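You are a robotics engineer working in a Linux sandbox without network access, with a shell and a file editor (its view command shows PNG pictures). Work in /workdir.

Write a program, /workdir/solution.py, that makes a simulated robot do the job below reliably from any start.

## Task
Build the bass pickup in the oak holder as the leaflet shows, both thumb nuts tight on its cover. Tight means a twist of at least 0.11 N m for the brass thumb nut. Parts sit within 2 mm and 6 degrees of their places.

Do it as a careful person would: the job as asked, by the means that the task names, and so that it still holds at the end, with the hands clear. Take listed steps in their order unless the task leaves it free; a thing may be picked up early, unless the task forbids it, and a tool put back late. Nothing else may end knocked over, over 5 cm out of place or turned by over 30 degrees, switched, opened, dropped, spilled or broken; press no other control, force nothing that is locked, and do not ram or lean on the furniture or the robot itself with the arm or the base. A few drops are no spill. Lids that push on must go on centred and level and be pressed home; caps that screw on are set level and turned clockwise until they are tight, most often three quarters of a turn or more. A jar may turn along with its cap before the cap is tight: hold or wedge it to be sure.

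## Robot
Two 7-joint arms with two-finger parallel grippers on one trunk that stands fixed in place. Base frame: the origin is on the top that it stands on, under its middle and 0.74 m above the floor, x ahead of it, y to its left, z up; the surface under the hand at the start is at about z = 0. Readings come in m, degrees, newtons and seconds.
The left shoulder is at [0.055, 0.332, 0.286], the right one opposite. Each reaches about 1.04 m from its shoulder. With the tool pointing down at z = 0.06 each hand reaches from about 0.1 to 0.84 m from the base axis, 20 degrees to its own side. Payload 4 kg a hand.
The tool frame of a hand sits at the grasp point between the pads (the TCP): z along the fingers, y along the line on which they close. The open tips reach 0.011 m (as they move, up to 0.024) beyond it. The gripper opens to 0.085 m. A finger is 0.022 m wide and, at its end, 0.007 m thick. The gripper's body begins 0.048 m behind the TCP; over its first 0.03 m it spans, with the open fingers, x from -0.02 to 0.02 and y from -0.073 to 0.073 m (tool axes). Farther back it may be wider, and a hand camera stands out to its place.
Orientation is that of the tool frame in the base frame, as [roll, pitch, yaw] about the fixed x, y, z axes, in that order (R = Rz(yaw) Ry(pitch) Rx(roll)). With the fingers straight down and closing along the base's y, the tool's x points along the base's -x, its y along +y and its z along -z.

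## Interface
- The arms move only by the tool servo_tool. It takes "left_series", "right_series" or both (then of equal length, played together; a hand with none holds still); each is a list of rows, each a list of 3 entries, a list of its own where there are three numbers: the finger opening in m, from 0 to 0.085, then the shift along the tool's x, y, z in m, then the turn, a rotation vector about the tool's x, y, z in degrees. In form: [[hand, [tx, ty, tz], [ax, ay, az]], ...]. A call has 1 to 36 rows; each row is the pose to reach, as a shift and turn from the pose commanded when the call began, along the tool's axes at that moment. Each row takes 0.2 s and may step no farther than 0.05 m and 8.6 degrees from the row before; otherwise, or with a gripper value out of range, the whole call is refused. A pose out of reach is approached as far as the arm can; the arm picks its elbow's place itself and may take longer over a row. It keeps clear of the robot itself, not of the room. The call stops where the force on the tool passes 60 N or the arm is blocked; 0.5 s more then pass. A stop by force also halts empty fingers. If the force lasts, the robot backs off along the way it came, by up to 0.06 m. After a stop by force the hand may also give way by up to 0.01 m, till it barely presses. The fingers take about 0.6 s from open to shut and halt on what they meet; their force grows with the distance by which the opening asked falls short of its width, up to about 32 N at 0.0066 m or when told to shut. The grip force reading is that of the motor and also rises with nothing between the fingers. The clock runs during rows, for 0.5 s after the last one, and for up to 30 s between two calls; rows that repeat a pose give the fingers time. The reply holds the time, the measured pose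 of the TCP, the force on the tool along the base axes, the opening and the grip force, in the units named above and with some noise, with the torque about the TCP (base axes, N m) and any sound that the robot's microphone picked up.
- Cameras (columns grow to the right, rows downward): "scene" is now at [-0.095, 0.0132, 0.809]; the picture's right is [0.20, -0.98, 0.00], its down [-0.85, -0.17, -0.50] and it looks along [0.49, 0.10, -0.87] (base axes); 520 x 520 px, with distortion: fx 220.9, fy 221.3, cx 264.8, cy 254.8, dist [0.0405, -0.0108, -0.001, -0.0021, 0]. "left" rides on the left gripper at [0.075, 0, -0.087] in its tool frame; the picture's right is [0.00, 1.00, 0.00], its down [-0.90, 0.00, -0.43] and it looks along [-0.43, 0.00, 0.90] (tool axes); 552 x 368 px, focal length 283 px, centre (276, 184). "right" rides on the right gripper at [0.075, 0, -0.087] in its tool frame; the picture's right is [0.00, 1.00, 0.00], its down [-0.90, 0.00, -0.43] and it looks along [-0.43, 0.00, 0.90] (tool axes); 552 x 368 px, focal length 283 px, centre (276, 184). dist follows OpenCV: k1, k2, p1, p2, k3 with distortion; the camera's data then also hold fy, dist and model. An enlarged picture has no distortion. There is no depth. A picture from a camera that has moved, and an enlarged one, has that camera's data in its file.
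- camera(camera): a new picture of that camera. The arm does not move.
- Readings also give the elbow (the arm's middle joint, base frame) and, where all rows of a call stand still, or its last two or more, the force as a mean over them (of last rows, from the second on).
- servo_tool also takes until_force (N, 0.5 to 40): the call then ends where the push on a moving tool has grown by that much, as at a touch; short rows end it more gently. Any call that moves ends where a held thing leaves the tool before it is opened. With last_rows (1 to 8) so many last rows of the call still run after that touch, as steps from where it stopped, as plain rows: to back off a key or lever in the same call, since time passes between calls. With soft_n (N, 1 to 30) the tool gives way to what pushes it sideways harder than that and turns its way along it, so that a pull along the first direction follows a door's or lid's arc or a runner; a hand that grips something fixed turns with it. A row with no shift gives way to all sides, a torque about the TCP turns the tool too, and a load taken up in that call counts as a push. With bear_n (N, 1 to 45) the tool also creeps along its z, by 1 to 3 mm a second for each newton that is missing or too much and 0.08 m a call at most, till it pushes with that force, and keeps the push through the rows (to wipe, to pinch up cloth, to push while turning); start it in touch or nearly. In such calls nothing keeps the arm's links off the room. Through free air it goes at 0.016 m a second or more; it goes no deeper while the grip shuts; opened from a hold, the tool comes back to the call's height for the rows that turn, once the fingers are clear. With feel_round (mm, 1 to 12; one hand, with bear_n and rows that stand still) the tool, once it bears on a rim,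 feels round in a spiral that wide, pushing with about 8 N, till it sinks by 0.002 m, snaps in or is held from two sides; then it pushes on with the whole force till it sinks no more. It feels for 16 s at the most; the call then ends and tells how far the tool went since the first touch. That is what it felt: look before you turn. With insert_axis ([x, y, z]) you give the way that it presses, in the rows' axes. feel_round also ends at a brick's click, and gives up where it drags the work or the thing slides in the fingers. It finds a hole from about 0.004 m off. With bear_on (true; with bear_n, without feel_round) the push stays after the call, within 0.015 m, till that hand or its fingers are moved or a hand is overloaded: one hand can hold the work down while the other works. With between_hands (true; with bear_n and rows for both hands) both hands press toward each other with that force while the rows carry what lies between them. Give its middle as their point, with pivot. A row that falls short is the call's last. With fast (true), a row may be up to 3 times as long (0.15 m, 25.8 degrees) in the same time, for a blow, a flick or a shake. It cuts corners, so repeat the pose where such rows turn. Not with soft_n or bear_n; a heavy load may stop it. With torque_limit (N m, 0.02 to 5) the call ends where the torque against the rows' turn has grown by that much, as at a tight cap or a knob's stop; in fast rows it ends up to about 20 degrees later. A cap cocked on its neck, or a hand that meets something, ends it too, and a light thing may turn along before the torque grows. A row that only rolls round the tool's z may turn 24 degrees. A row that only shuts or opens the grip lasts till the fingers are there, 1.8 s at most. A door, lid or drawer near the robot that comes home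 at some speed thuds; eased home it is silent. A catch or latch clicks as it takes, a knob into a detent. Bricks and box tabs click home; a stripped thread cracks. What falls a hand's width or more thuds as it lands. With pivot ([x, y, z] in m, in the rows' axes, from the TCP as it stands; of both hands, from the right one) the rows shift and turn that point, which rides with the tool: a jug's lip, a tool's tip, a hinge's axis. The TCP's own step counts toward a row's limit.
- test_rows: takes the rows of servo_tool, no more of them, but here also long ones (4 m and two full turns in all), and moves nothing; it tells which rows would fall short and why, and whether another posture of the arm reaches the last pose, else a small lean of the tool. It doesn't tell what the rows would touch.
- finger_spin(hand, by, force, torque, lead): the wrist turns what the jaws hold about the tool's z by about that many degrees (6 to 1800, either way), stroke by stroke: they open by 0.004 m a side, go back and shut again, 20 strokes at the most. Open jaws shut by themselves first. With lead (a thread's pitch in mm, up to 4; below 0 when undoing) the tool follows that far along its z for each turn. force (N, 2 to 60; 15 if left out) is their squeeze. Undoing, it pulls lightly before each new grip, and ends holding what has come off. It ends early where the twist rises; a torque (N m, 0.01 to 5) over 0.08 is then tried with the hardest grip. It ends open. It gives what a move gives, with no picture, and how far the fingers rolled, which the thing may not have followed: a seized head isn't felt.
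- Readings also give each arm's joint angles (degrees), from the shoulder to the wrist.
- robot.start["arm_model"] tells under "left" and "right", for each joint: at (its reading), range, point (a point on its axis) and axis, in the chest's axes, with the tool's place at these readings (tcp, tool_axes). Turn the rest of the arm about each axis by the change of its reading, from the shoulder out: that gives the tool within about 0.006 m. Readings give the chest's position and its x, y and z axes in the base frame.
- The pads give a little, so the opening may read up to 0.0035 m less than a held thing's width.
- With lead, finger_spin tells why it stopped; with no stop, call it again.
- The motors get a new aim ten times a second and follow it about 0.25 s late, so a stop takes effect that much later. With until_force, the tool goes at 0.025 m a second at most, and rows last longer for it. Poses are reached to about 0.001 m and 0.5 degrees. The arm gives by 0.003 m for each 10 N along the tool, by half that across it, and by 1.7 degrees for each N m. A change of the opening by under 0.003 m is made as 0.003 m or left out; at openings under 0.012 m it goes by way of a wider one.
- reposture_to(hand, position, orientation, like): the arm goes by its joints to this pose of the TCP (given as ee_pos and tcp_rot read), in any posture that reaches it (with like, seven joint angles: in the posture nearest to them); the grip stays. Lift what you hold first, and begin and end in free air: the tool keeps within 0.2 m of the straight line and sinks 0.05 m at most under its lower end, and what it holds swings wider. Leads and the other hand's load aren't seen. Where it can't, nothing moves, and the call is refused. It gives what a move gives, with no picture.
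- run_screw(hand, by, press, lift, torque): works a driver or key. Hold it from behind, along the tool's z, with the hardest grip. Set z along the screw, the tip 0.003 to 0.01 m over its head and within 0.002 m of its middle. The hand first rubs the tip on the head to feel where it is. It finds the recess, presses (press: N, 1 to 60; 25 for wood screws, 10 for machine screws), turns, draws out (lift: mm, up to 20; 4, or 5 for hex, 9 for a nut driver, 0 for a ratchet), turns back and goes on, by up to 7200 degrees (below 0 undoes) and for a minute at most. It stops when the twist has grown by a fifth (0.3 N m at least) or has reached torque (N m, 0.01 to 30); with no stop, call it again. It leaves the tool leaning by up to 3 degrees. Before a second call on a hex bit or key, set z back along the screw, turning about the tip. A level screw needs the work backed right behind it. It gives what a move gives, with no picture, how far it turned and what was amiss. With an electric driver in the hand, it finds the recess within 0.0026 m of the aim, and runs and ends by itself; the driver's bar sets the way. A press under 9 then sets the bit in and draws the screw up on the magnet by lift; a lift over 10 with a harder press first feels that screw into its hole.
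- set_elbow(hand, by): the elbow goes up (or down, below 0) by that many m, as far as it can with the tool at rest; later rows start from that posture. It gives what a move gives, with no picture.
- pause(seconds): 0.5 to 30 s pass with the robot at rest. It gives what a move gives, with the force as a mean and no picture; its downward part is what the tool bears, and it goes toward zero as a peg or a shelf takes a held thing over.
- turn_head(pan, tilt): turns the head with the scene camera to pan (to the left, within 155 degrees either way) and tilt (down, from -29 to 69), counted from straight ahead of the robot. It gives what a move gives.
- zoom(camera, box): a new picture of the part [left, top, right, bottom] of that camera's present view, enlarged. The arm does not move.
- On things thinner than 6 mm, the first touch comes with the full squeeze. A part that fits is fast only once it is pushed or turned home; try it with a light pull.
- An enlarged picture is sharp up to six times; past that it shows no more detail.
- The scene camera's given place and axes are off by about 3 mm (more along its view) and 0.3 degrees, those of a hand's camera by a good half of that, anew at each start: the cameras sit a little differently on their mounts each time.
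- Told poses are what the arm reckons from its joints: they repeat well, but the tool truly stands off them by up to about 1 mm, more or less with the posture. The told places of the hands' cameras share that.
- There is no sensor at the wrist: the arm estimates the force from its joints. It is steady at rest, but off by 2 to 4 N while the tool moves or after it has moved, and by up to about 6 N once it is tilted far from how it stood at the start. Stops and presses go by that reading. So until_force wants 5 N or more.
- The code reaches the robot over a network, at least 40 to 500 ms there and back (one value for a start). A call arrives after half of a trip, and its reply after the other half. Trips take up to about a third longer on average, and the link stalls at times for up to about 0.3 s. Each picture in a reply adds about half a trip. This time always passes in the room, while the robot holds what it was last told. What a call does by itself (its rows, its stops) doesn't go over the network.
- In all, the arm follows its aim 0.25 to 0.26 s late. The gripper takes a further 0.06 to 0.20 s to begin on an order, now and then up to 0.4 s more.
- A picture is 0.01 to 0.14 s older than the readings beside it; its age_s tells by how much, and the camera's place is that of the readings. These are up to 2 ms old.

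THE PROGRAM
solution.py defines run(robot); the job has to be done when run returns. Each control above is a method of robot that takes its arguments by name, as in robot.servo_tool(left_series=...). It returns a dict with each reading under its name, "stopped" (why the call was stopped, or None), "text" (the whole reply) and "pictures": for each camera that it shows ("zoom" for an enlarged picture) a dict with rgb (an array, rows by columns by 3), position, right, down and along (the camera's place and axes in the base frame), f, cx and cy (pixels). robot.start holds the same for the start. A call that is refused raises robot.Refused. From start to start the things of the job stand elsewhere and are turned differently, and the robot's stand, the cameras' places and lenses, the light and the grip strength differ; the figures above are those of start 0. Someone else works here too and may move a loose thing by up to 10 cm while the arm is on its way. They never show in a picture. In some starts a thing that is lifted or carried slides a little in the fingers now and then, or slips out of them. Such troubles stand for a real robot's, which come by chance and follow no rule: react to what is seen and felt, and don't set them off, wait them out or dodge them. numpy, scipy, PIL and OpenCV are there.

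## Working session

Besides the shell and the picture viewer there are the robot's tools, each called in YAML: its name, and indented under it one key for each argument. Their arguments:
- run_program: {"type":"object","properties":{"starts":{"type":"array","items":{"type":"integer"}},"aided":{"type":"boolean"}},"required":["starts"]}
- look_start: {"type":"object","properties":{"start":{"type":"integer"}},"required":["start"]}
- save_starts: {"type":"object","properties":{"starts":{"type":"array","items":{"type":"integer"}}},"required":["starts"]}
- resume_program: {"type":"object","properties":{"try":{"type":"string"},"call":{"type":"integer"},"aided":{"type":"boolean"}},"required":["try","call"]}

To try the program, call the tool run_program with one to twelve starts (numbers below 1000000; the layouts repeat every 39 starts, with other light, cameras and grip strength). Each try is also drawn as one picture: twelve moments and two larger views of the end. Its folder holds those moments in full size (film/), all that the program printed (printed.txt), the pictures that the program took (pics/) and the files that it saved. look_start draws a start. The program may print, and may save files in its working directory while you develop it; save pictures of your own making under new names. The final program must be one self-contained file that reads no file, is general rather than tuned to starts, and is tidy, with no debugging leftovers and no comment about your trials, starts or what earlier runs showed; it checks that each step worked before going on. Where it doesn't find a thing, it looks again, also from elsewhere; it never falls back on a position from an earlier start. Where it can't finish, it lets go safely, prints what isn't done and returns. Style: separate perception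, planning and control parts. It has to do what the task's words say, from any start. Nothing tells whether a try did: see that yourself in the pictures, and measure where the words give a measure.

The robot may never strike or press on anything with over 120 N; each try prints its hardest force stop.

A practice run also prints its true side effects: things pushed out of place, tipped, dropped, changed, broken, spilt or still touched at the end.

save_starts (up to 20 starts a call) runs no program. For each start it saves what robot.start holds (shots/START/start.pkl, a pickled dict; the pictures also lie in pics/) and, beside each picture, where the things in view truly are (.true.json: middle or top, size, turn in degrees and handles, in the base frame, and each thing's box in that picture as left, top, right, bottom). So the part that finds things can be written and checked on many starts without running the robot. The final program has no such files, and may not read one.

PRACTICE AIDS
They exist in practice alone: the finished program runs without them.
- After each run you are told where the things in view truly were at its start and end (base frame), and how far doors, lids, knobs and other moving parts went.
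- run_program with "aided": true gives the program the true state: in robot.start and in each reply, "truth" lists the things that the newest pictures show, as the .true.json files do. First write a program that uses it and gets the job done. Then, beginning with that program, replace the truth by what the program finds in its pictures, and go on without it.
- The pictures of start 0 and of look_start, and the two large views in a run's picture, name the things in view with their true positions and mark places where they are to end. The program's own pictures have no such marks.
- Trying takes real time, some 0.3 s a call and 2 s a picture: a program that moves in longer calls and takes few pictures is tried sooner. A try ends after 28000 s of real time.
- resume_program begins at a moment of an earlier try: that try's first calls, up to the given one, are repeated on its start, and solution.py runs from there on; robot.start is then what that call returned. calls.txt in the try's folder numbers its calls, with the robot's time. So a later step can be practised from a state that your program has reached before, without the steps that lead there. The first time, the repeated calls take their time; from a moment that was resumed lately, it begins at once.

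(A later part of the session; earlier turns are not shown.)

```bash
cd /workdir; cat src/31_finding.py src/40_kinematics.py
```

```text
# ======================================================================================
# Perception: finding things, and keeping track of the bench
# ======================================================================================

# Least and greatest brightness, warmth (red over blue) and redness (red over green), against the bench.
TINTS = {HOLDER: ((-1.2, 0.35, 0.14), (0.3, 0.9, 0.36)),
         PLATE: ((-1.7, 0.25, 0.2), (0.3, 1.2, 0.8)),
         COVER: ((-3.0, -0.2, -0.1), (-0.3, 0.1, 0.08)),
         COIL: ((-0.6, 0.1, -0.02), (0.9, 0.42, 0.14)),
         MAGNET: ((-1.5, -0.3, -0.1), (0.1, -0.03, 0.04)),
         NUT: ((-1.2, 0.72, 0.08), (0.8, 1.8, 0.33)),
         POLE: ((-0.75, -0.25, -0.12), (2.5, 0.25, 0.12))}
SURE = 0.42  # the support from which a thing counts as seen
PLAIN = 0.6  # the support from which no other explanation is sought


def attitudes(shape):
    """The ways in which a thing rests on a level surface, the usual one first."""
    on_side = shift(z=shape.width / 2) @ turn(y=90) @ shift(z=-shape.height / 2)
    return [np.eye(4), on_side] if shape.round else [np.eye(4)]


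def tinted(view, shape):
    return cv2.inRange(view.tints, *TINTS[shape]) // 255


def settle(view, thing, reach, turning=0.0, blockers=()):
    """Measures a thing whose place is known to within a reach and a turn."""
    step = max(0.8, reach / 8)
    poses = [thing.tipped(z=angle) for angle in about(turning, np.degrees(3 * step / max(thing.shape.length, 20)))]
    pose = scan(view, thing.shape, poses, grid(about(reach, step), about(reach, step)), step, blockers)
    upright = abs(pose[2, :3]) > 0.7
    spread = np.r_[np.where(upright, 0.2, 5), 5 * upright]
    return fit(view, thing.shape, pose, spread.clip(2) if thing.askew else spread, 1.5 * step, blockers)


def unsettle(view, thing):
    """Measures a thing that may lean on others, starting from a level pose that looks roughly alike."""
    across = thing.pose[:3, 1]
    along = np.cross(across, (0, 0, 1))
    pitches, rolls = (about(36, 12), about(36, 12)) if thing.shape.round else (about(30, 6), about(30, 15))
    poses = [thing.tipped(*pitch * across + roll * along) for pitch in pitches for roll in rolls]
    pose = scan(view, thing.shape, poses, grid(about(6, 1.5), about(6, 1.5)), 1.5)
    depth = 1.5 if thing.shape.round else 6
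    for reach in (3, 1.5):
        thing = fit(view, thing.shape, pose, [depth, depth, depth, 8, 6, 4], reach)
        pose = thing.pose
    return thing


def levels(view, pixel, rise, solids):
    """The heights of the surfaces on which a thing whose middle shows near this pixel could rest."""
    solids = [solid for solid in solids if min(solid.half[:2]) > 3] + [layer(0)]
    tops = np.array([solid.corners()[:, 2].max() for solid in solids])
    places = np.array([view.on_level(pixel, top + rise) for top in tops])
    borne = distances(places - [0, 0, rise], solids).diagonal() < 3
    tops = np.sort(tops[borne & (distances(places, solids).min(-1) > -3)])
    return tops[np.diff(tops, append=FAR) > 2]


def laid(view, shape, attitude, level, pixels):
    """The shape in an attitude and at a level, moved and turned to where it best suits a patch of pixels."""
    step = np.clip(shape.length / 25, 1.0, 4.0)
    spin = 6 if not shape.round else 180 if attitude[2, 2] > 0.9 else 12
    places = view.on_level(pixels, level + Thing(shape, attitude).middle[2])
    places = np.unique((places / step).round(), axis=0) * step * [1, 1, 0]
    poses = [shift(*places.mean(0)[:2], level) @ turn(z=angle) @ attitude for angle in range(0, 180, spin)]
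    pose = scan(view, shape, poses, places - places.mean(0), step)
    return settle(view, Thing(shape, pose), step * (1 if shape.round else 2), spin % 180 / 2)


def credit(view, thing, others):
    """The support of a thing, less for an unlikely way of resting; none for a wrong colour or a cut into another."""
    shape, solids = thing.shape, solids_of(others) + [layer(0)]
    rims = np.vstack([other.outline() for other in others] + [np.full(3, FAR)])
    gap = min(distances(thing.outline(), solids[:-1] + [layer(-FAR / 2)]).min(), distances(rims, thing.solids).min())
    if shape.round:
        spots = view.project(thing.middle + 0.3 * shape.width * grid(SIDES, SIDES, SIDES))
        if sample(tinted(view, shape).astype('f4'), spots[None]).mean() < 0.5:
            return 0.0
        if not thing.askew and distances([*thing.middle[:2], thing.bottom - 1], solids).min() > 1:
            return 0.0
    if min(gap, thing.bottom) < (-6 if thing.askew else -3):
        return 0.0
    propped = thing.askew or thing.bottom > 2
    return thing.support - 0.06 * (thing.lean > 3) - propped * (0.05 if gap < 3 else 0.3)


def explain(view, shape, pixels, others, thorough):
    """The most credible thing of a shape at a patch of pixels, and its credit."""
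    def best(things):
        return max([(thing, credit(view, thing, others)) for thing in things], key=lambda pair: pair[1], default=(None, 0))

    flat = [laid(view, shape, attitude, level, pixels) for attitude in attitudes(shape)
            for level in (levels(view, pixels.mean(0), Thing(shape, attitude).middle[2], solids_of(others)) if shape.round else [0])]
    if not thorough or best(flat)[1] > PLAIN:
        return best(flat)
    if shape.round:
        starts = sorted((thing for thing in flat if thing.bottom > 10 and thing.support > 0.28), key=lambda thing: -thing.support)[:3]
    else:
        starts = [laid(view, shape, np.eye(4), level, pixels) for level in (8, 20, 32, 44)]
    return best(flat + [unsettle(view, thing) for thing in starts])


def patches(view, shape, free):
    """Patches of pixels that have the colour and roughly the size of the shape, the plainest first."""
    scale = view.bench_scale()
    alike = tinted(view, shape) * view.usable
    for _ in range(KIT.get(shape, 1) + 8):
        likeness = blurred(alike * free, 0.22 * min(shape.width, 30) * scale)
        if likeness.max() < 0.5:
            return
        labels, _ = ndimage.label(likeness > 0.3)
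        patch = labels == labels.flat[likeness.argmax()]
        before = free.sum()
        if 0.25 < patch.sum() / scale ** 2 / (shape.length * shape.width) < 15:
            yield np.argwhere(patch)[:, ::-1] + 0.5
        if free.sum() == before:
            alike[patch] = 0


def blobs(view, shape, free):
    """Discs of pixels round small spots that are lighter or darker than all round them, the plainest first.
    A steel part mirrors the bench; it shows only by its top, its gleam or its shadow."""
    scale = view.bench_scale()
    smooth = blurred(view.tints[..., 0], 3.2 * scale)
    xx, yy, xy = (cv2.Sobel(smooth, -1, *orders) for orders in ((2, 0), (0, 2), (1, 1)))
    marked = (abs(xx + yy) - np.hypot(xx - yy, 2 * xy)) * (3.2 * scale) ** 2 / 8
    peaks = (marked == ndimage.maximum_filter(marked, int(10 * scale))) & (marked > 0.008) & (tinted(view, shape) > 0)
    unexplained = blurred(norm(view.field) * view.usable, 4 * scale)
    disc = grid(about(9 * scale, 0.7 * scale), about(9 * scale, 0.7 * scale))[:, :2]
    disc = disc[norm(disc) < 9 * scale]
    for row, column in sorted(np.argwhere(peaks & (unexplained > 0.02)), key=lambda at: -marked[at[0], at[1]])[:60]:
        if free[row, column]:
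            yield disc + (column + 0.5, row + 0.5)


def find(view, shape, within, known=(), thorough=False):
    """Things of one shape besides the known ones: likely parts of the picture are tried against its edges.
    A thorough search also allows for things that lean on others."""
    free = view.beside(solids_of(thing for thing in known if thing.shape is shape))
    found = []
    for pixels in (blobs if shape is POLE else patches)(view, shape, free):
        if within(view.on_level(pixels, shape.height / 2)).mean() > 0.5:
            thing, worth = explain(view, shape, pixels, [*known, *found], thorough)
            if worth > SURE:
                found.append(thing)
                view.mask_edges(thing)
                free &= view.beside(thing.solids)
    return found


def locate_camera(view, gap):
    """The true place of a hand's camera in the tool frame, from a view of its fingers in that frame."""
    pads = Shape('rubber', finger_pads(gap, 1.5))
    pose = scan(view, pads, [np.eye(4)], grid(about(6, 0.75), about(6, 0.75), about(7.5, 0.75)), 0.75)
    seen = fit(view, pads, pose, [3, 3, 3, 0.03, 0.03, 0.1], 0.8)
    return inverse(seen.pose) @ view.pose, seen.support


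def measure_held(view, tool, held):
    """The held thing in the tool frame, measured afresh; it may have slid or tipped between the pads."""
    spread = [3, 0.5, 0.7, 0.4, 2, 0.4]
    seen = fit(view, held.shape, tool @ held.pose, spread, 1.5)
    if seen.support < SURE:
        poses = [held.moved(tool).tipped(*angle * tool[:3, 1]) for angle in about(32, 4)]
        slides = grid(about(9, 0.75), zs=about(4, 2)) @ tool[:3, :3].T
        slid = fit(view, held.shape, scan(view, held.shape, poses, slides, 0.75), [3, 0.5, 2, 0.4, 3, 0.4], 1.5)
        seen = slid if slid.support > seen.support + 0.08 else seen
    return seen.moved(inverse(tool))


class Bench:
    """What is known of the work place, of the loose parts and of the pickup so far."""

    def __init__(self, holder):
        self.frame = shift(*holder.pose[:2, 3]) @ turn(z=heading(holder.pose) % 180)
        self.seats = leaflet_steps()
        self.pole_block = Thing(POLE_BLOCK, self.axes @ POLE_BLOCK_PLACE)
        self.leaflet = Thing(LEAFLET, self.axes @ LEAFLET_PLACE)
        self.loose = []
        self.failures = []  # the places at which a part could not be taken
        self.cells = apply(self.axes, grid(np.arange(-320, 300, 20), np.arange(-360, 360, 20), [8]))
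        self.doubt = self.within(self.cells) * 1.0  # how likely each cell is to hold a part that is not known

    @property
    def axes(self):
        """The frame of the work place: at the holder, x away from the robot and y to its left."""
        return shift(*self.frame[:2, 3]) @ turn(z=heading(self.frame) - 90)

    @property
    def built(self):
        return [Thing(seat.shape, self.frame @ seat.pose) for seat in self.seats if seat.pose is not None]

    @property
    def things(self):
        return self.built + [self.pole_block] + self.loose

    @property
    def fixtures(self):
        """The tall things that the arms must keep away from."""
        around = [solid.moved(self.axes) for solid in WALLS + NEXT_PLACE]
        return around + [LEAFLET_STAND.moved(self.leaflet.pose)] + HEAD_POST + ROOM

    @property
    def strays(self):
        """The loose parts that lie on or over the holder."""
        over = block((-86, 86), (-34, 34), (15, FAR)).moved(self.frame)
        return [thing for thing in self.loose if distances(thing.outline(), [over]).min() < 0 and self.troubles(thing) < 6]

    def troubles(self, thing):
        return sum(norm(place - thing.middle) < 12 for place in self.failures)

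    def target(self, seat):
        return self.frame @ seat.host.pose @ seat.place

    def within(self, points):
        """Which points lie over the part of the bench where parts can be."""
        points = points * [1, 1, 0] + [0, 0, 3]
        inside = distances(points, [WORK_AREA.moved(self.axes)])[:, 0] < 0
        return inside & (distances(points, self.fixtures).min(1) > -8)

    def follow(self, before):
        """Moves all that the head saw along with the holder, which it took to be at the frame given."""
        move = shift(*(self.frame - before)[:2, 3])
        self.cells = apply(move, self.cells)
        for thing in [self.pole_block, self.leaflet] + self.loose:
            thing.pose = move @ thing.pose

    def suspect(self, point):
        """A part has gone from here."""
        self.doubt += 3 * self.within(self.cells) * np.exp(-norm((self.cells - point)[:, :2]) / 70)

    def likeliest(self):
        """The place at which a look is most likely to turn up a part that is not known."""
        nearness = np.exp(-(norm(self.cells[:, None] - self.cells) / 80) ** 2)
        best = (nearness @ self.doubt).argmax()
        self.doubt *= 1 - 0.7 * nearness[best]
        return self.cells[best]

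    def observe(self, view):
        """Brings the loose parts up to date with a view."""
        view.usable &= view.beside([LEAFLET_STAND.moved(self.leaflet.pose)] + POST_FOOT)
        self.doubt[view.shows(self.cells)] *= 0.15
        expected = [thing for thing in self.loose if view.shows(thing.corners(3)).all()]
        pickup = joined(self.built, self.frame)
        known = self.built + [self.pole_block]
        for thing in (pickup, self.pole_block):
            seen = settle(view, thing, 5, 0) if view.shows(thing.outline()).any() else thing
            view.mask_edges(seen if seen.support > 0.15 else thing)
        view.usable &= view.beside([screw.moved(self.frame) for screw in SCREWS])
        for shape, count in KIT.items():
            if sum(thing.shape is shape for thing in known) < count:
                known += self.observe_shape(view, shape, known, expected)

    def observe_shape(self, view, shape, known, expected):
        """Updates the loose parts of one shape, and gives them."""
        before = [thing for thing in self.loose if thing.shape is shape]
        elsewhere = [thing for thing in before if thing not in expected]
        thorough = len(elsewhere) + sum(thing.shape is shape for thing in known) < KIT[shape]
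        later = [thing for thing in self.loose if thing not in known and thing.shape is not shape]
        fresh = find(view, shape, self.within, known + later, thorough)
        for thing in before:
            seen = self.counterpart(thing, fresh)
            if seen:
                fresh.remove(seen)
            elif view.shows(thing.outline()).any():
                seen = settle(view, thing, 6, 0 if shape.round else 4)
                view.mask_edges(seen if seen.support > 0.15 else thing)
            if seen and seen.support > (0.8 * SURE if thing in expected else thing.support):
                thing.pose, thing.support = seen.pose, seen.support
            elif thing in expected:
                self.loose.remove(thing)
                self.suspect(thing.middle)
        self.loose += fresh
        return [thing for thing in self.loose if thing.shape is shape]

    @staticmethod
    def counterpart(thing, others):
        near = [other for other in others if other.shape is thing.shape
                and norm(other.middle - thing.middle) < max(9, 0.6 * thing.shape.width)]
        return min(near, key=lambda other: norm(other.middle - thing.middle), default=None)

    def register(self, view, reach=3.0):
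        """Measures the pickup from where the hand is now, which takes up the arm's own error there."""
        pickup = joined(self.built, self.frame)
        rough = settle(view, Thing(pickup.shape, shift(*self.frame[:2, 3]) @ turn(z=heading(self.frame))), reach, reach / 4)
        seen = fit(view, pickup.shape, rough.pose, [2, 2, 1, 0.05, 0.05, 0.5], 1.0, least=0.15)
< truncated lines 289-302 >
...red with freedom to sit high or askew, and whether it shows where it should."""
        expected, blockers = Thing(seat.shape, self.target(seat)), solids_of(self.built)
        for thing in self.built if seat.shape.round else ():
            view.mask_edges(thing, expected.solids)
        spread = [0.3, 0.3, 3, 0.5, 0.5, 0] if seat.shape.round else [1.5, 1.5, 1, 1, 2, 1.5]
        pose = scan(view, seat.shape, [expected.pose], grid(zs=np.arange(-4, seat.entry + 2, 0.5)), 1.0, blockers)
        seen = fit(view, seat.shape, pose, spread, 1.0 if seat.shape.round else 2.0, blockers, least=0.4)
        error = norm(view.project(seen.corners()) - view.project(expected.corners())).max() / view.scale(expected.middle)
        return seen, seen.support > 0.3 and error < 1.6

    def accept(self, view, seat):
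        seat.pose = seat.host.pose @ seat.place
        self.remeasure(view, seat)




# ======================================================================================
# Planning: kinematics, clearance and routes
# ======================================================================================


class Kinematics:
    """One arm, described standing straight up with all joints at zero."""

    def __init__(self, model, chest):
        self.limits = np.array(model['range'], float)
        self.points = apply(chest, np.multiply(model['point'], 1000))
        self.axes = unit(np.array(model['axis'])) @ chest[:3, :3].T
        tool = shift(*np.multiply(model['tcp'], 1000))
        tool[:3, :3] = Rotation.from_matrix(np.transpose(model['tool_axes'])).as_matrix()
        links = self.links(-np.array(model['at']))
        self.points, self.axes = self.joints(links)
        self.tool = links[-1] @ chest @ tool
        self.shoulder = np.r_[self.points[0, :2], self.points[1, 2]]

    def links(self, q):
        """How each link is moved from the upright arm, for joint angles (..., 7)."""
        angle = np.radians(q)[..., None, None]
        cross = np.cross(np.eye(3), self.axes[:, None])
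        spin = np.eye(3) + np.sin(angle) * cross + (1 - np.cos(angle)) * (cross @ cross)
        links = np.zeros(np.shape(q) + (4, 4))
        links[..., :3, :3] = spin
        links[..., :3, 3] = self.points - (spin @ self.points[..., None])[..., 0]
        links[..., 3, 3] = 1
        for i in range(1, 7):
            links[..., i, :, :] = links[..., i - 1, :, :] @ links[..., i, :, :]
        return links

    def joints(self, links):
        spin = links[..., :3, :3]
        return (spin @ self.points[..., None])[..., 0] + links[..., :3, 3], (spin @ self.axes[..., None])[..., 0]

    def forward(self, q):
        return self.links(q)[..., -1, :, :] @ self.tool

    def slack(self, q):
        """Degrees left to the nearest joint limit or to a stretched elbow."""
        low = self.limits[:, 0] + [0, 0, 0, 15, 0, 0, 0]
        return np.minimum(q - low, self.limits[:, 1] - q).min(-1)

    def converge(self, q, target, rounds=3):
        """The postures nearest to q (n, 7) with the tool at the target, and which of them got there."""
        for left in range(rounds, -1, -1):
            links = self.links(q)
            tool = links[:, -1] @ self.tool
            twist = Rotation.from_matrix(target[..., :3, :3] @ tool[:, :3, :3].swapaxes(1, 2)).as_rotvec()
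            error = np.c_[target[..., :3, 3] - tool[:, :3, 3], 300 * twist]
            if not left:
                return q, norm(error) < 0.5
            points, axes = self.joints(links)
            jacobian = np.concatenate([np.cross(axes, tool[:, None, :3, 3] - points), 300 * axes], 2)
            gram = jacobian.swapaxes(1, 2) @ jacobian + 4 * np.eye(6)
            q = q + np.degrees(jacobian @ np.linalg.solve(gram, error[..., None]))[..., 0]

    def postures(self, target):
        """Postures that reach the target, with the elbow at steps round its circle."""
        upper, fore = np.diff(self.points[[1, 3, 5], 2])
        span = target[:3, 3] - (self.tool[2, 3] - self.points[5, 2]) * target[:3, 2] - self.shoulder
        length = norm(span)
        if not 220 < length < upper + fore - 5:
            return np.zeros((0, 7))
        along = (upper ** 2 - fore ** 2 + length ** 2) / (2 * length)
        side = unit(np.cross([0, 0, 1], span))
        swivel = np.radians(np.arange(-60, 61, 10))[:, None]
        elbow = along * span / length + np.sqrt(upper ** 2 - along ** 2) * (
            np.cos(swivel) * np.cross(span / length, side) + np.sin(swivel) * side)
        first, second = unit(elbow), unit(span - elbow)
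        hinge = unit(np.cross(first, second))
        bend = np.degrees(np.arccos((first * second).sum(1)))

        def frames(axis):
            return np.stack([np.cross(hinge, axis), hinge, axis], 2)

        def both_ways(m):
            angles = np.degrees([np.arctan2(m[:, 1, 2], m[:, 0, 2]), np.arccos(m[:, 2, 2].clip(-1, 1)),
                                 np.arctan2(m[:, 2, 1], -m[:, 2, 0])]).T
            return angles, angles * [1, -1, 1] + [180, 0, 180]

        wrist = frames(second).swapaxes(1, 2) @ target[:3, :3] @ self.tool[:3, :3].T
        q = np.vstack([np.c_[a, bend, b] for a in both_ways(frames(first)) for b in both_ways(wrist)])
        q = wrap(q * np.sign(self.axes.sum(1)))
        q = q[self.slack(q) > 0]
        if not len(q):
            return q
        q, reached = self.converge(q, target)
        return q[reached & (self.slack(q) > JOINT_SLACK)]


DOWN = turn(x=180)
JOINT_SLACK = 3.0
REST = np.array([0.0, -20, 0, 62, 0, 30, 0])
LEVERS = np.array([800, 900, 550, 600, 320, 330, 110]) * np.pi / 180  # sweep of the arm per degree of a joint

# Balls that wrap the arm: joints before it, height above the shoulder, offset outward, radius.
ARM_BALLS = np.array([
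    (0, -255, 0, 50), (0, -205, 0, 50), (0, -155, 0, 50), (1, -110, 0, 52), (1, -60, -12, 56), (1, 0, -28, 55),
    (2, 0, 32, 55), (2, 60, 24, 54), (2, 120, 12, 52), (2, 180, 10, 52), (3, 240, 10, 54), (3, 300, 12, 54),
    (3, 360, 24, 54), (3, 421, 32, 55), (4, 421, -24, 55), (4, 480, -14, 52), (4, 540, 0, 44), (4, 590, 0, 42),
    (4, 640, 0, 42), (5, 690, 12, 42), (5, 735, 16, 44), (6, 735, -16, 44), (6, 780, -12, 42), (6, 830, 0, 40)])


class Arm:
    """What the planner knows of an arm: its shape, its posture and what it holds."""

    def __init__(self, name, model, chest):
        self.name = name
        self.kinematics = Kinematics(model, chest)
        self.side = np.sign(self.kinematics.shoulder[1])
        self.q = np.array(model['at'], float)
        self.tool = self.aim = self.kinematics.forward(self.q)
        self.gap = self.asked_gap = WIDE_OPEN
        self.held = None  # a thing, with its pose in the tool frame
        self.camera = CAMERA_MOUNT

    def grips(self, shape):
        """Whether the fingers stand as far apart as they do on a part of this shape."""
        return abs(self.gap - shape.width) < 2.5

    def balls(self, q, hand):
        """Centres (..., n, 3) and radii of the arm's balls, followed by those of the hand."""
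        links = self.kinematics.links(q)
        frames = np.concatenate([np.broadcast_to(np.eye(4), links[..., :1, :, :].shape), links], -3)
        frames = frames[..., ARM_BALLS[:, 0], :3, :]
        upright = self.kinematics.shoulder + np.c_[0 * ARM_BALLS[:, 1], self.side * ARM_BALLS[:, 2], ARM_BALLS[:, 1]]
        arm = (frames[..., :3] @ upright[..., None])[..., 0] + frames[..., 3]
        tool = links[..., -1, :, :] @ self.kinematics.tool
        placed = hand[:, :3] @ tool[..., :3, :3].swapaxes(-1, -2) + tool[..., None, :3, 3]
        return np.concatenate([arm, placed], -2), np.r_[ARM_BALLS[:, 3], hand[:, 3]]


class Space:
    """The room in which one arm, with given balls at its hand, can move while the other stands still.
    A laden hand has to stay low and point down, so that a part that slips does not fall far."""

    def __init__(self, arm, hand, solids, other, other_q, laden=False):
        self.arm, self.hand, self.solids, self.laden = arm, hand, solids, laden
        self.kinematics = arm.kinematics
        centres, radii = other.balls(other_q, hand_balls(WIDE_OPEN))
        self.other = centres[radii > 12], radii[radii > 12]
        self.moving = np.r_[ARM_BALLS[:, 0] > 1, np.ones(len(hand), bool)]
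        self.outer = np.r_[ARM_BALLS[:, 1] > 600, np.ones(len(hand), bool)]
        self.inner = np.r_[ARM_BALLS[:, 1] < 200, np.zeros(len(hand), bool)]

    def clearance(self, q):
        return self.gaps(q).min(1)

    def gaps(self, q):
        """For postures (n, 7): the room beyond the safety margins to each solid, to the arm itself,
        to the other arm and to the edge of the elbow-up postures, which are those that the robot keeps to."""
        centres, radii = self.arm.balls(q, self.hand)
        centres = centres.astype('f4')
        padded = radii * 1.15

        def between(chosen, others, other_radii):
            a = centres[:, chosen]
            squares = (a ** 2).sum(-1)[..., None] + (others ** 2).sum(-1)[..., None, :] - 2 * a @ others.swapaxes(-1, -2)
            return (np.sqrt(np.maximum(squares, 0)) - padded[chosen, None] - other_radii).min((1, 2))

        room = (distances(centres[:, self.moving], self.solids) - padded[self.moving, None]).min(1)
        own = between(self.outer, centres[:, self.inner], radii[self.inner] + 8)
        other = between(self.moving & (radii > 6), self.other[0].astype('f4'), self.other[1] + 15)
        shoulder, elbow, wrist = (centres[:, np.flatnonzero(ARM_BALLS[:, 1] == z)].mean(1) for z in (0, 421, 735))
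        line = unit(wrist - shoulder)
        outward = unit(np.cross(line, np.cross(elbow - shoulder, line)))
        upward = outward[:, 2] / np.hypot(line[:, 0], line[:, 1])
        gaps = np.c_[room, own, other, 400 * (upward - np.cos(np.radians(62))), elbow[:, 0] + 130]
        if self.laden:
            tool = self.kinematics.forward(q)
            gaps = np.c_[gaps, 200 - tool[:, 2, 3], -200 * (tool[:, 2, 2] + 0.5)]
        return gaps

    def descents(self, q, start, end):
        """Follows the straight line from start to end from the postures q, as the servo would.
        Gives the postures at the end and the least clearance and joint slack on the way."""
        steps = int(norm(end[:3, 3] - start[:3, 3]) // 30) + 1
        room, slack = self.clearance(q), self.kinematics.slack(q)
        for share in np.arange(1, steps + 1) / steps:
            q, reached = self.kinematics.converge(q, between_poses(start, end, share), 2)
            room = np.where(reached, np.minimum(room, self.clearance(q)), -np.inf)
            slack = np.minimum(slack, self.kinematics.slack(q))
        return q, room, slack

    def free(self, a, b, least):
        shares = np.linspace(0, 1, int(abs(b - a) @ LEVERS / 18) + 2)[:, None]
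        return all((self.gaps(a + part * (b - a)) >= least).all() for part in (shares[::6], shares))

    def level_route(self, a, b, least, depth=3):
        """A direct route, propped up by postures at the height of its ends wherever it would sag."""
        if self.free(a, b, least):
            return [b]
        if not depth:
            return None
        start, middle, end = self.kinematics.forward(np.array([a, (a + b) / 2, b]))
        prop = raised(middle, max(0, (start[2, 3] + end[2, 3]) / 2 - middle[2, 3]) + 12)
        (q,), (reached,) = self.kinematics.converge((a + b)[None] / 2, prop, 5)
        if not reached or self.kinematics.slack(q) < JOINT_SLACK or (self.gaps(q[None]) < least).any():
            return None
        first = self.level_route(a, q, least, depth - 1)
        second = first and self.level_route(q, b, least, depth - 1)
        return second and first + second

    def searched_route(self, a, b, least):
        """A route found by growing random trees from both ends, then shortened."""
        chance = np.random.default_rng(0)
        low, high = self.kinematics.limits.T + np.array([[20], [-8]])
        trees = [([a], [-1]), ([b], [-1])]

        def grow(tree, goal, steps):
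            nodes, parents = tree
            at = int(norm((np.array(nodes) - goal) * LEVERS).argmin())
            for _ in range(steps):
                way = goal - nodes[at]
                share = min(1.0, 250 / max(norm(way * LEVERS), 1e-6))
                if not self.free(nodes[at], nodes[at] + share * way, least):
                    break
                nodes.append(nodes[at] + share * way)
                parents.append(at)
                at = len(nodes) - 1
                if share == 1:
                    return at, True
            return at, False

        def branch(tree, at):
            return [] if at < 0 else branch(tree, tree[1][at]) + [tree[0][at]]

        for attempt in range(150 if self.laden else 1500):
            one, other = trees[attempt % 2], trees[1 - attempt % 2]
            goal = chance.normal(a + chance.random() * (b - a), chance.uniform(15, 70) / (1 + self.laden))
            if self.laden:
                tool = self.kinematics.forward(goal)
                goal = self.kinematics.converge(goal[None], shift(*tool[:2, 3], 150) @ turn(z=heading(tool)) @ DOWN)[0][0]
            tip, _ = grow(one, goal.clip(low, high), 3)
            meeting, met = grow(other, one[0][tip], 30)
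            if met:
                path = branch(one, tip) + branch(other, meeting)[-2::-1]
                return self.shortened(path[::-1] if attempt % 2 else path, least, chance)[1:]
        return None

    def shortened(self, path, least, chance):
        for _ in range(60):
            if len(path) < 3:
                break
            i, j = np.sort(chance.choice(len(path) - 1, 2, replace=False))
            a, b = (path[k] + chance.random() * (path[k + 1] - path[k]) for k in (i, j))
            if self.free(a, b, least):
                path = path[:i + 1] + [a, b] + path[j + 1:]
        kept = [0]
        while kept[-1] < len(path) - 1:
            kept.append(next(j for j in range(len(path) - 1, kept[-1], -1)
                             if j == kept[-1] + 1 or self.free(path[kept[-1]], path[j], least)))
        return [path[i] for i in kept]

    def hops(self, a, b):
        """Splits a move until the tool stays near a straight line, so that the robot takes it as it is."""
        places = self.kinematics.forward(np.linspace(a, b, 13))[:, :3, 3]
        bulge = norm(places - np.linspace(places[0], places[-1], 13)).max()
        if bulge < 130 and places[:, 2].min() > places[[0, -1], 2].min() - 30 and abs(b - a).max() < 170:
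            return [b]
        return self.hops(a, (a + b) / 2) + self.hops((a + b) / 2, b)

    def route(self, a, b):
        """Postures that lead from a to b in joint-straight hops, or None."""
        least = np.minimum(0, self.gaps(np.array([a, b])).min(0) - 0.5)
        path = self.level_route(a, b, least) or self.searched_route(a, b, least)
        return path and [q for start, end in zip([a] + path, path) for q in self.hops(start, end)]
```

```bash
cd /workdir; cat src/41_planner.py
```

```text
# ======================================================================================
# Planning: grasps, places and viewpoints
# ======================================================================================

CLUTTER_TOP = 60.0  # nothing in the work area is taller than this
HOVER = 72.0  # the height of the lowest point of the hand and its load between moves
GRIP_HEIGHT = {PLATE: 0.8, MAGNET: 3.0, COIL: 7.5, POLE: 9.0, COVER: 9.0, NUT: 4.0}  # fingertips over the underside
CARRY_WEIGHTS = np.array([1, 1, 1, 1, 0.7, 0.7, 0.3])  # how much each joint counts in the length of a carry
NUT_GRIP = Thing(NUT, shift(z=finger_reach(NUT.width) + GRIP_HEIGHT[NUT]) @ DOWN)
RELEASE = 4.0  # how much wider than a part the fingers open to let it go


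@dataclass
class Move:
    """A tool pose to which an arm comes straight down, from the posture q, with its fingers so far apart."""
    tool: np.ndarray
    gap: float
    cost: float
    held: Thing = None  # the part in the tool frame, when the fingers are shut
    laden: bool = False  # whether the hand comes with the part or for it
    hover: float = HOVER
    stroke: np.ndarray = None  # the shift by which the shut fingers then draw a part over the bench
    arm: Arm = None
    q: np.ndarray = None


def wrapped(gap, held=None):
    """The balls round the hand and what it holds."""
    if held is None:
        return hand_balls(gap)
    corners = held.corners()
    return np.vstack([hand_balls(gap), np.c_[np.vstack([corners, (corners[:4] + corners[4:]) / 2]), np.zeros(12)]])


def lowest(tool, balls):
    return (apply(tool, balls[:, :3])[:, 2] - balls[:, 3]).min()


def hand_room(tools, gaps, solids, heights=(0, 6, 14, 26, 44)):
    """The least distance between the hand and the solids on the way down to each of the tool poses."""
    tools, gaps = np.array(tools), np.broadcast_to(gaps, len(tools))
    near = [solids[i] for i in np.flatnonzero(distances(tools[:, :3, 3], solids).min(0) < 230)]
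    room = np.full(len(tools), 99.0)
    for gap in np.unique(gaps) if near else ():
        balls, chosen = hand_balls(gap), tools[gaps == gap]
        centres = balls[:, :3] @ chosen[:, :3, :3].swapaxes(1, 2) + chosen[:, None, :3, 3]
        room[gaps == gap] = np.min([(distances(centres + [0, 0, height], near).min(2) - 1.1 * balls[:, 3]).min(1)
                                    for height in heights], 0)
    return room


def grasp_pose(thing, frame, tip, tilt, skew=0.0):
    """The tool pose that has the fingertips at a point, and the thing as it is held once the pads have squared it up.
    The frame is a pose of the thing whose y axis runs from pad to pad."""
    shape = thing.shape
    square = shift(*tip) @ turn(z=heading(frame @ turn(z=90)) - 90) @ DOWN
    to_tool = turn(y=tilt) @ shift(z=-finger_reach(shape.width))
    held = inverse(square @ to_tool) @ frame
    if held[2, 2] > 0:
        held = held @ shift(z=shape.height) @ turn(y=180)
    return square @ turn(z=skew) @ to_tool, Thing(shape, held)


def lying_grasps(thing, awkward):
    """Grasps of a round thing on its side. A corner of the pad goes to the end that will be its top;
    with the steep tilts, the hand can then stand the thing up without its camera touching the bench.
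    The awkward ones only get it out of a tight place: the fingertips stay just under its middle."""
    shape = thing.shape
    level_spin = np.degrees(np.arctan2(thing.pose[2, 1], thing.pose[2, 0]))
    ways = [(0, offset, 0) for offset in about(8, 4)] if awkward else [(52, -2.7, 0), (-38, 0.8, 1), (25, 0, 12), (-25, 0, 12), (0, 0, 10)]
    for spin, (tilt, offset, cost) in itertools.product((0, 180), ways):
        frame = thing.pose @ turn(z=level_spin + spin)
        height = -1.5 if awkward else 0.7 + 11 * np.sin(np.radians(abs(tilt))) - shape.width / 2
        tip = thing.middle + offset * np.cross(frame[:3, 1], (0, 0, 1)) + [0, 0, height]
        yield cost + abs(offset) / 4, shape.width, *grasp_pose(thing, frame, tip, tilt)


def standing_grasps(thing, awkward):
    """Grasps of a thing on its underside. The awkward ones take a round thing with the edges of the pads,
    and a long one with the pads at an angle to its sides."""
    shape = thing.shape
    if shape.round:
        ways = itertools.product(range(0, 360, 15), (-6, 6) if awkward else [0], [0])
    else:
        ways = itertools.product((0, 180), about(0.38 * min(shape.length, 104), 13 if awkward else 8),
                                 (-40, -20, 20, 40) if awkward else [0])
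    for (spin, offset, skew), tilt in itertools.product(ways, (0, -10, 10, -20, 20, -30, 30, -42, 42)):
        frame = thing.pose @ turn(z=spin)
        height = max(GRIP_HEIGHT[shape], 0.6 + 11 * np.sin(np.radians(abs(tilt)))) - shape.height / 2
        tip = thing.middle + offset * frame[:3, 0] + [0, 0, height]
        span = shape.width / np.cos(np.radians(skew)) + 22 * np.tan(np.radians(abs(skew)))
        yield abs(tilt) / 5 + abs(offset) / 8 + abs(skew) / 5, span, *grasp_pose(thing, frame, tip, tilt, skew)


class Planner:
    def __init__(self, arms):
        self.arms = arms
        self.bench = None

    def other(self, arm):
        return self.arms[1 - self.arms.index(arm)]

    def fixtures(self, arm):
        if self.bench:
            return self.bench.fixtures
        centres, radii = arm.balls(arm.q, hand_balls(arm.gap))  # the bench has not been seen yet
        left = max(440, (centres[:, 1] + radii).max() + 10)
        return HEAD_POST + ROOM + [layer(100), block((-FAR, FAR), (left, FAR), (-FAR, FAR))] + [
            block((x, FAR), (-FAR, FAR), (-FAR, top)) for x, top in ((130, 210), (470, 290), (640, FAR))]

    def route(self, arm, q):
        other = self.other(arm)
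        solids = self.fixtures(arm) + [layer(CLUTTER_TOP)]
        return Space(arm, wrapped(arm.gap, arm.held), solids, other, other.q, bool(arm.held)).route(arm.q, q)

    def postures(self, arm, move):
        """The postures from which an arm can make a move, and their costs. The other arm is taken to be at rest."""
        above = raised(move.tool, max(0, move.hover - lowest(move.tool, wrapped(min(move.gap, 30), move.held))))
        present, reached = arm.kinematics.converge(arm.q[None], above)
        q = np.vstack([arm.kinematics.postures(above), present[reached & (abs(present - arm.q).max() < 20)]])
        if len(q):
            balls = wrapped(move.held.shape.width, move.held) if move.laden else wrapped(WIDE_OPEN)
            q = q[Space(arm, balls, self.bench.fixtures + [layer(CLUTTER_TOP - 8)], self.other(arm), REST).clearance(q) > 0]
        if not len(q):
            return q, np.zeros(0)
        balls = hand_balls(move.gap)
        space = Space(arm, balls[balls[:, 3] > 12], self.bench.fixtures + [layer(0)], self.other(arm), REST)
        _, room, slack = space.descents(q, above, move.tool)
        costs = (move.cost + np.maximum(0, 25 - room) / 5 + np.maximum(0, 20 - slack) / 5
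                 + np.maximum(0, 10 - abs(q[:, [1, 5]])).sum(1) / 8)
        able = (room > 0) & (slack > JOINT_SLACK)
        return q[able], costs[able]

    def options(self, arm, moves, onward=None):
        """The moves that the arm can make, each in its best posture, the more promising ones first.
        With onward, a function that gives the postures and costs of the move to follow, these count too."""
        for move in sorted(moves, key=lambda move: move.cost + angle_between(arm.tool, move.tool) / 90):
            later, later_costs = onward(move) if onward else (arm.q[None], np.zeros(1))
            q, costs = self.postures(arm, move) if len(later) else ([], None)
            if len(q):
                carry = norm((q[:, None] - later) * CARRY_WEIGHTS)
                if onward or move.laden:
                    costs = costs + np.where(carry < 150, carry / 45 + later_costs, np.inf).min(1)
                costs = costs + norm(q - arm.q) / 90
                if costs.min() < np.inf:
                    yield replace(move, cost=costs.min(), arm=arm, q=q[costs.argmin()])

    def best(self, arm, moves, onward=None):
        """The cheapest of the first few moves that the arm can make."""
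        options = sorted(itertools.islice(self.options(arm, moves, onward), 4), key=lambda move: move.cost)
        return next((move for move in options if not move.laden or self.route(arm, move.q)), None)

    def grasps(self, thing, awkward=False):
        """The grasps of a loose thing that leave room for the hand."""
        lying = thing.shape.round and thing.lean > 37
        costs, spans, tools, helds = zip(*(lying_grasps if lying else standing_grasps)(thing, awkward))
        others = solids_of(other for other in self.bench.things if other is not thing) + self.bench.fixtures
        shut = hand_room(tools, thing.shape.width, others, [0])
        gaps = np.minimum(np.add.outer([16, 9, 5], spans), WIDE_OPEN)
        rooms = np.array([np.minimum(shut, hand_room(tools, gap, others + thing.solids)) for gap in gaps])
        penalties = np.where(rooms > 0.3, np.maximum(0, 4 - rooms) * 1.5 + [[0], [1], [3]], np.inf)
        troubles = self.bench.troubles(thing)  # after a grasp has failed, others get their chance
        penalties += 3 * min(troubles, 3) * np.random.default_rng(troubles).random(len(tools))
        return [Move(tools[i], gaps[k, i], costs[i] + penalties[k, i], helds[i])
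                for i, k in enumerate(penalties.argmin(0)) if penalties[k, i] < np.inf]

    def release_height(self, tool, seat):
        """How far above this tool pose the fingers have to stay to be clear of the pickup."""
        heights = np.arange(0, 16, 0.5)
        solids = solids_of(self.bench.built)
        room = hand_room([raised(tool, height) for height in heights], seat.shape.width + 1, solids, [0])
        return heights[room < -0.5].max(initial=-0.5) + 0.5

    def placings(self, held, seat, spare=0.0):
        """The moves that bring a part, as it is held, to its seat. With spare, they allow for its sliding a little."""
        lean = np.degrees(np.arccos(np.clip(-held.pose[2, 2], -1, 1)))
        if held.shape is not seat.shape or lean > 24 or seat.shape is NUT and (lean > 5 or abs(held.middle[0]) > 2.5):
            return []
        tools = [self.bench.target(seat) @ turn(z=spin) @ inverse(held.pose) for spin in (0, 180)]
        others = solids_of(self.bench.loose + [self.bench.pole_block])
        return [Move(tool, seat.shape.width + RELEASE, lean / 4, held, True) for tool in tools
                if self.release_height(tool, seat) <= seat.drop * (1 - spare)
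                and hand_room([tool], seat.shape.width + RELEASE, others)[0] > 0]

    def seating(self, held, seat, tool):
        """Of the two tool poses that bring a held part to its seat, the one nearer to that given."""
        tools = [self.bench.target(seat) @ turn(z=spin) @ inverse(held.pose) for spin in (0, 180)]
        return min(tools, key=lambda other: angle_between(tool, other))

    def revisiting(self, seat, arms):
        """A move that brings open fingers round the nut at a seat."""
        moves = [replace(move, gap=NUT.width + 12, held=None, laden=False) for move in self.placings(NUT_GRIP, seat)]
        return next(filter(None, (self.best(arm, moves) for arm in arms)), None)

    def onward(self, arm, seat):
        """A function that gives, for a grasp, the postures in which the arm easily seats the part, and their costs."""
        known = {}

        def postures(grasp):
            key = (grasp.held.pose.round() + 0.0).tobytes()
            if key not in known:
                found = [self.postures(arm, move) for move in self.placings(grasp.held, seat, spare=0.15)]
                q, costs = (np.concatenate(part) for part in zip((np.zeros((0, 7)), []), *found))
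                known[key] = q[costs < 7.5], costs[costs < 7.5]
            return known[key]
        return postures

    def choose(self, things, arms, seat=None, awkward=False):
        """The best grasp of any of the things, and that thing; with a seat, one that takes it straight there."""
        grasps = [(thing, self.grasps(thing, awkward)) for thing in things if arms and not self.burden(thing)
                  and (not seat or thing.shape is seat.shape and not thing.askew)]
        grasps.sort(key=lambda pair: (min((move.cost for move in pair[1]), default=0) // 2, apart(pair[0].pose, self.bench.frame)))
        choices = []
        for change, arm in enumerate(arms):
            onward = seat and self.onward(arm, seat)
            for thing, moves in grasps:
                move = self.best(arm, moves, onward)
                if move and move.cost < 6:
                    return thing, move
                choices += [(move.cost + 3 * change, thing, move)] if move else []
        return min(choices, key=lambda choice: choice[0])[1:] if choices else None

    def builders(self, arms):
        """The arms that reach the holder with ease."""
        return [arm for arm in arms if 265 < norm(self.bench.frame[:2, 3] - arm.kinematics.shoulder[:2]) < 650]

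    def fetching(self, things, seat, arms):
        """The thing to go for next and the move: a grasp that takes it straight to its seat if there is one,
        else any grasp, else a stroke that draws it into the open."""
        builders = self.builders(arms)
        return (self.choose(things, arms, seat) or self.choose(things, builders)
                or self.choose(things, [arm for arm in arms if arm not in builders])
                or self.choose(things, arms, awkward=True) or self.dragging(things, arms) or (None, None))

    def strokes(self, thing):
        """Shifts that bring a thing into more open ground without running it into anything fixed, the best first."""
        bench = self.bench
        feet = [cylinder(*arm.kinematics.shoulder[:2], (0, 300), 52) for arm in self.arms]
        fixed = solids_of(bench.built + [bench.pole_block]) + bench.fixtures + feet
        loose = solids_of(other for other in bench.loose if other is not thing) + [layer(-FAR / 2)]
        outline = thing.outline()

        def ease(stroke):
            path = outline + np.linspace(0, stroke, 7)[:, None]
            room = distances(path, fixed).min((1, 2))
            if room[1:].min() < min(room[0] - 1, 2) or not bench.within(thing.middle + stroke[None])[0]:
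                return -np.inf
            middle = thing.middle + stroke + [0, 0, 50]
            return (min(distances(middle, bench.fixtures).min(), 120) + min(distances(middle, feet).min(), 220)
                    + 2 * min(room[-1], 25) + 3 * min(distances(path[1:], loose).min(), 5))

        strokes = [turn(z=angle)[:3, 0] * length for angle in range(0, 360, 20) for length in (35, 70)]
        eases = np.array([ease(stroke) for stroke in strokes])
        return [strokes[k] for k in np.argsort(-eases)[:6] if eases[k] > -np.inf]

    def dragging(self, things, arms):
        """A thing, and a move that sets an edge of the shut fingertips on its top and draws it into the open."""
        for thing in itertools.filterfalse(self.burden, things):
            shape = thing.shape
            top = max(solid.corners()[:, 2].max() for solid in thing.solids if min(solid.half[:2]) > 3)
            others = solids_of(other for other in self.bench.things if other is not thing) + self.bench.fixtures
            ways = list(itertools.product(about(0.3 * shape.length, 27), range(0, 360, 20), (0, 20, -20, 35, -35, 45)))
            tools = [shift(*(thing.middle + offset * thing.pose[:3, 0])[:2], top) @ turn(z=spin) @ DOWN @ turn(y=tilt)
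                     @ shift(-11 * np.sign(tilt), 0, -finger_reach(0)) for offset, spin, tilt in ways]
            clear = (hand_room(tools, 0, others) > 0) & (hand_room(tools, 0, thing.solids, [2]) > 0)
            for stroke, arm in itertools.product(self.strokes(thing), arms):
                ends = [shift(*stroke) @ tool for tool in tools]
                moves = [Move(tool, 0, abs(offset) / 10 + abs(tilt) / 10, stroke=stroke)
                         for tool, (offset, _, tilt), free in zip(tools, ways, clear & (hand_room(ends, 0, others, [0]) > 0)) if free]
                move = self.best(arm, moves, lambda move: self.postures(arm, replace(move, tool=shift(*stroke) @ move.tool)))
                if move:
                    return thing, move
        return None

    def burden(self, thing):
        """The loose things that rest on this one."""
        return [other for other in self.bench.loose if other is not thing and other.corners()[:, 2].min() > thing.pose[2, 3] + 2.5
                and distances(other.middle * [1, 1, 0] + [0, 0, thing.pose[2, 3] + 2], thing.solids).min() < 1]

    def neighbours(self, thing):
        """The loose things that may be in the way of taking this one, nearest first."""
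        gaps = {other: distances(other.corners(), thing.solids).min() for other in self.bench.loose if other is not thing}
        return self.burden(thing) or sorted((other for other in gaps if gaps[other] < 35), key=gaps.get)

    def free_spots(self, arm):
        """Spots on the bench that have room for the held part, well apart, the handiest first."""
        bench, reach = self.bench, arm.held.shape.length / 2
        spots = bench.cells[bench.doubt < 0.3] * [1, 1, 0]
        room = distances(spots + [0, 0, 2], solids_of(bench.things)).min(1) - reach
        open_air = distances(spots + [0, 0, 50], bench.fixtures).min(1)
        spans = np.array([norm(spots[:, :2] - a.kinematics.shoulder[:2]) for a in self.arms])
        builders = [[a in self.builders(self.arms)] for a in self.arms]
        handy = (builders & (spans > 280) & (spans < 660)).any(0) & (spans > 200).all(0)
        costs = (norm(spots - arm.tool[:3, 3]) / 150 + np.maximum(0, 40 - room) / 5 + np.maximum(0, 130 - open_air) / 12
                 + 20 * ~handy + np.maximum(0, abs(spans[self.arms.index(arm)] - 480) - 170) / 25)
        costs += 10 * (norm(spots[:, None] - np.reshape(bench.failures, (-1, 3))) < 60).sum(1)
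        costs[(room < 4) | (open_air < reach + 15)] = np.inf
        while np.isfinite(costs).any():
            spot = spots[costs.argmin()]
            yield spot
            costs[norm(spots - spot) < 45] = np.inf

    def leaving(self, arm, spot, attitude):
        """A move that leaves the held part on a spot and in an attitude, turned about the vertical in any way."""
        held, gap = arm.held, arm.held.shape.width + 12
        tools = [shift(*spot) @ turn(z=spin) @ attitude @ inverse(held.pose) for spin in range(0, 360, 30)]
        tools = [raised(tool, max(0, 0.3 - lowest(tool, hand_balls(held.shape.width)))) for tool in tools if tool[2, 2] < -0.5]
        rooms = hand_room(tools, gap, solids_of(self.bench.things)) if tools else []
        return self.best(arm, [Move(tool, gap, 0, held, True) for tool, room in zip(tools, rooms) if room > 3])

    def setting_down(self, arm):
        """A move that leaves the held part, upright if it can be, where it is easily taken to its seat."""
        held, spare = arm.held, None
        seat = next((seat for seat in self.bench.seats if seat.pose is None), None)
        seat = seat if seat and seat.shape is held.shape else None
        rests = attitudes(held.shape)
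        for attitude in rests + [rest @ turn(z=180) for rest in rests[1:]]:
            for spot in itertools.islice(self.free_spots(arm), 14):
                move = self.leaving(arm, spot, attitude)
                left = move and held.moved(move.tool)
                if move and self.choose([left], self.arms, None if left.lean > 37 else seat):
                    return move
                spare = spare or move
            if spare:
                self.bench.failures.append(held.moved(spare.tool).middle)
                return spare
        return None

    def viewpoint(self, point, distance, arms, azimuths=range(0, 360, 30), slants=(-15, 10, -38, 35)):
        """A move that puts a hand's camera at a distance from a point on the bench, with a clear line of sight."""
        for arm in arms:
            cameras = [(shift(*point) @ turn(z=azimuth) @ DOWN @ turn(y=slant) @ turn(z=90) @ shift(z=-distance), abs(slant + 15) / 12)
                       for azimuth in azimuths for slant in slants]
            moves = [Move(camera @ turn(x=-8) @ inverse(CAMERA_MOUNT), WIDE_OPEN, cost, hover=0) for camera, cost in cameras
                     if distances(np.linspace(camera[:3, 3], point, 12)[:-1], self.bench.fixtures).min() > 5]
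            chosen = self.best(arm, moves)
            if chosen:
                return chosen
        return None
```

```bash
cd /workdir; cat src/50_control.py
```

```text
# ======================================================================================
# Control: the calls to the robot
# ======================================================================================

TOUCH = 7.0  # newtons at which a guarded move ends


class Setback(Exception):
    """A step did not work out; the message tells which."""


class Failure(Exception):
    """The job cannot be finished; the message tells why."""


class Rig:
    def __init__(self, robot):
        self.robot, start = robot, robot.start
        chest = shift(*np.multiply(start['chest position'], 1000))
        chest[:3, :3] = np.transpose(start['chest axes'])
        self.arms = [Arm(name, start['arm_model'][name], chest) for name in ('right', 'left')]
        self.lenses = start['pictures']
        self.read(start)
        for arm in self.arms:
            arm.aim = arm.tool

    def read(self, reply):
        for arm in self.arms:
            arm.q = np.array(reply[f'{arm.name}_joint angles'], float)
            arm.gap = 1000 * reply[f'{arm.name}_finger_gap']
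            arm.tool = shift(*np.multiply(reply[f'{arm.name}_ee_pos'], 1000))
            arm.tool[:3, :3] = Rotation.from_euler('xyz', reply[f'{arm.name}_tcp_rot'], degrees=True).as_matrix()

    def call(self, control, **arguments):
        try:
            return getattr(self.robot, control)(**arguments)
        except self.robot.Refused as refusal:
            raise Setback(f'{control} was refused: {refusal}') from None

    def act(self, arm, goal, control, **arguments):
        """Makes a call that moves an arm toward a goal, and keeps track of the pose that it is told to hold."""
        reply = self.call(control, **arguments)
        self.read(reply)
        arrived = goal is not None and not reply['stopped'] and norm(arm.tool[:3, 3] - goal[:3, 3]) < 4
        arm.aim = goal if arrived else arm.tool
        return reply

    def hop(self, arm, q):
        """Goes to a posture by the joints; if that is refused, the servo takes the tool along the same path."""
        goal = arm.kinematics.forward(q)
        angles = Rotation.from_matrix(goal[:3, :3]).as_euler('xyz', degrees=True)
        try:
            stopped = self.act(arm, goal, 'reposture_to', hand=arm.name, position=(goal[:3, 3] / 1000).tolist(),
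                               orientation=angles.tolist(), like=q.tolist())['stopped']
        except Setback:
            path = np.linspace(arm.q, q, int(abs(q - arm.q).max() / 15) + 2)[1:]
            stopped = any(self.move(arm, pose) for pose in arm.kinematics.forward(path))
        if stopped:
            raise Setback(f'the {arm.name} arm was stopped on its way')

    def move(self, arm, goal, stride=15.0, wait=0, **options):
        """Moves the tool along a straight line; tells whether it was stopped on the way."""
        way = inverse(arm.aim) @ goal
        offset, twist = way[:3, 3], rotation_vector(way)
        count = int(min(36 - wait, max(norm(offset) / stride, norm(twist) / 6) + 1))
        rows = [[arm.asked_gap / 1000, (share * offset / 1000).tolist(), (share * twist).tolist()]
                for share in np.arange(1, count + 1) / count]
        options[f'{arm.name}_series'] = rows + rows[-1:] * wait
        return bool(self.act(arm, goal, 'servo_tool', **options)['stopped'])

    def lower(self, arm, goal, force=TOUCH, stride=4.0):
        """Moves until the goal or a touch; gives the height above the goal at which the tool ends."""
        self.move(arm, goal, stride, until_force=force)
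        return arm.tool[2, 3] - goal[2, 3]

    @staticmethod
    def trimmed(arm, goal):
        """The goal, offset by the level distance by which the tool now lags behind its aim."""
        return shift(*(arm.aim - arm.tool)[:2, 3].clip(-1.5, 1.5)) @ goal

    def set_fingers(self, arm, gap):
        arm.asked_gap = float(min(gap, WIDE_OPEN))
        self.move(arm, arm.aim, wait=1)

    def spin(self, arm, angle, torque, lead):
        """Screws in what the fingers hold; tells whether the twist reached the torque."""
        reply = self.act(arm, None, 'finger_spin', hand=arm.name, by=angle, force=15, torque=torque, lead=lead)
        arm.asked_gap = min(arm.gap, WIDE_OPEN)
        return 'torque asked' in reply['text']

    def zoom(self, camera, pose, points):
        """An enlarged picture that takes in the points."""
        lens = self.lenses[camera]
        size = np.array(lens['rgb'].shape[1::-1], float)
        local = apply(inverse(pose), points)
        uv = ([lens['cx'], lens['cy']] + lens['f'] * local[:, :2] / np.maximum(local[:, 2:], 1)).clip(0, size)
        half = size / 2 * np.clip((np.ptp(uv, axis=0) / size).max() + 0.02, 1 / 6, 1)
        centre = ((uv.min(0) + uv.max(0)) / 2).clip(half, size - half)
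        return self.call('zoom', camera=camera, box=np.r_[centre - half, centre + half].tolist())['pictures']['zoom']

    def overlook(self, points):
        """A view of the points from the head."""
        picture = self.zoom('scene', camera_pose(self.lenses['scene']), points)
        return self.masked(View(picture, camera_pose(picture)))

    def look(self, arm, points):
        """A view of the points from a hand; the place of its camera also gives that of the tool."""
        picture = self.zoom(arm.name, arm.tool @ arm.camera, points)
        arm.tool = camera_pose(picture) @ inverse(CAMERA_MOUNT)
        return self.masked(View(picture, arm.tool @ arm.camera))

    def finger_view(self, arm):
        """A view of the hand's own fingers, in the tool frame."""
        points = np.vstack([pad.corners() for pad in finger_pads(arm.gap + 16)])
        return View(self.zoom(arm.name, CAMERA_MOUNT, points), CAMERA_MOUNT)

    def masked(self, view):
        for arm in self.arms:
            hand = hand_balls(arm.gap)
            centres, radii = arm.balls(arm.q, hand)
            centres[-len(hand):] = apply(arm.tool, hand[:, :3])
            view.mask_balls(centres, np.where(radii > 35, 1.2 * radii, radii))
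            if norm(arm.tool[:3, 3] - view.eye) < 150:
                view.usable &= view.beside([pad.moved(arm.tool) for pad in finger_pads(arm.gap)])
        return view
```

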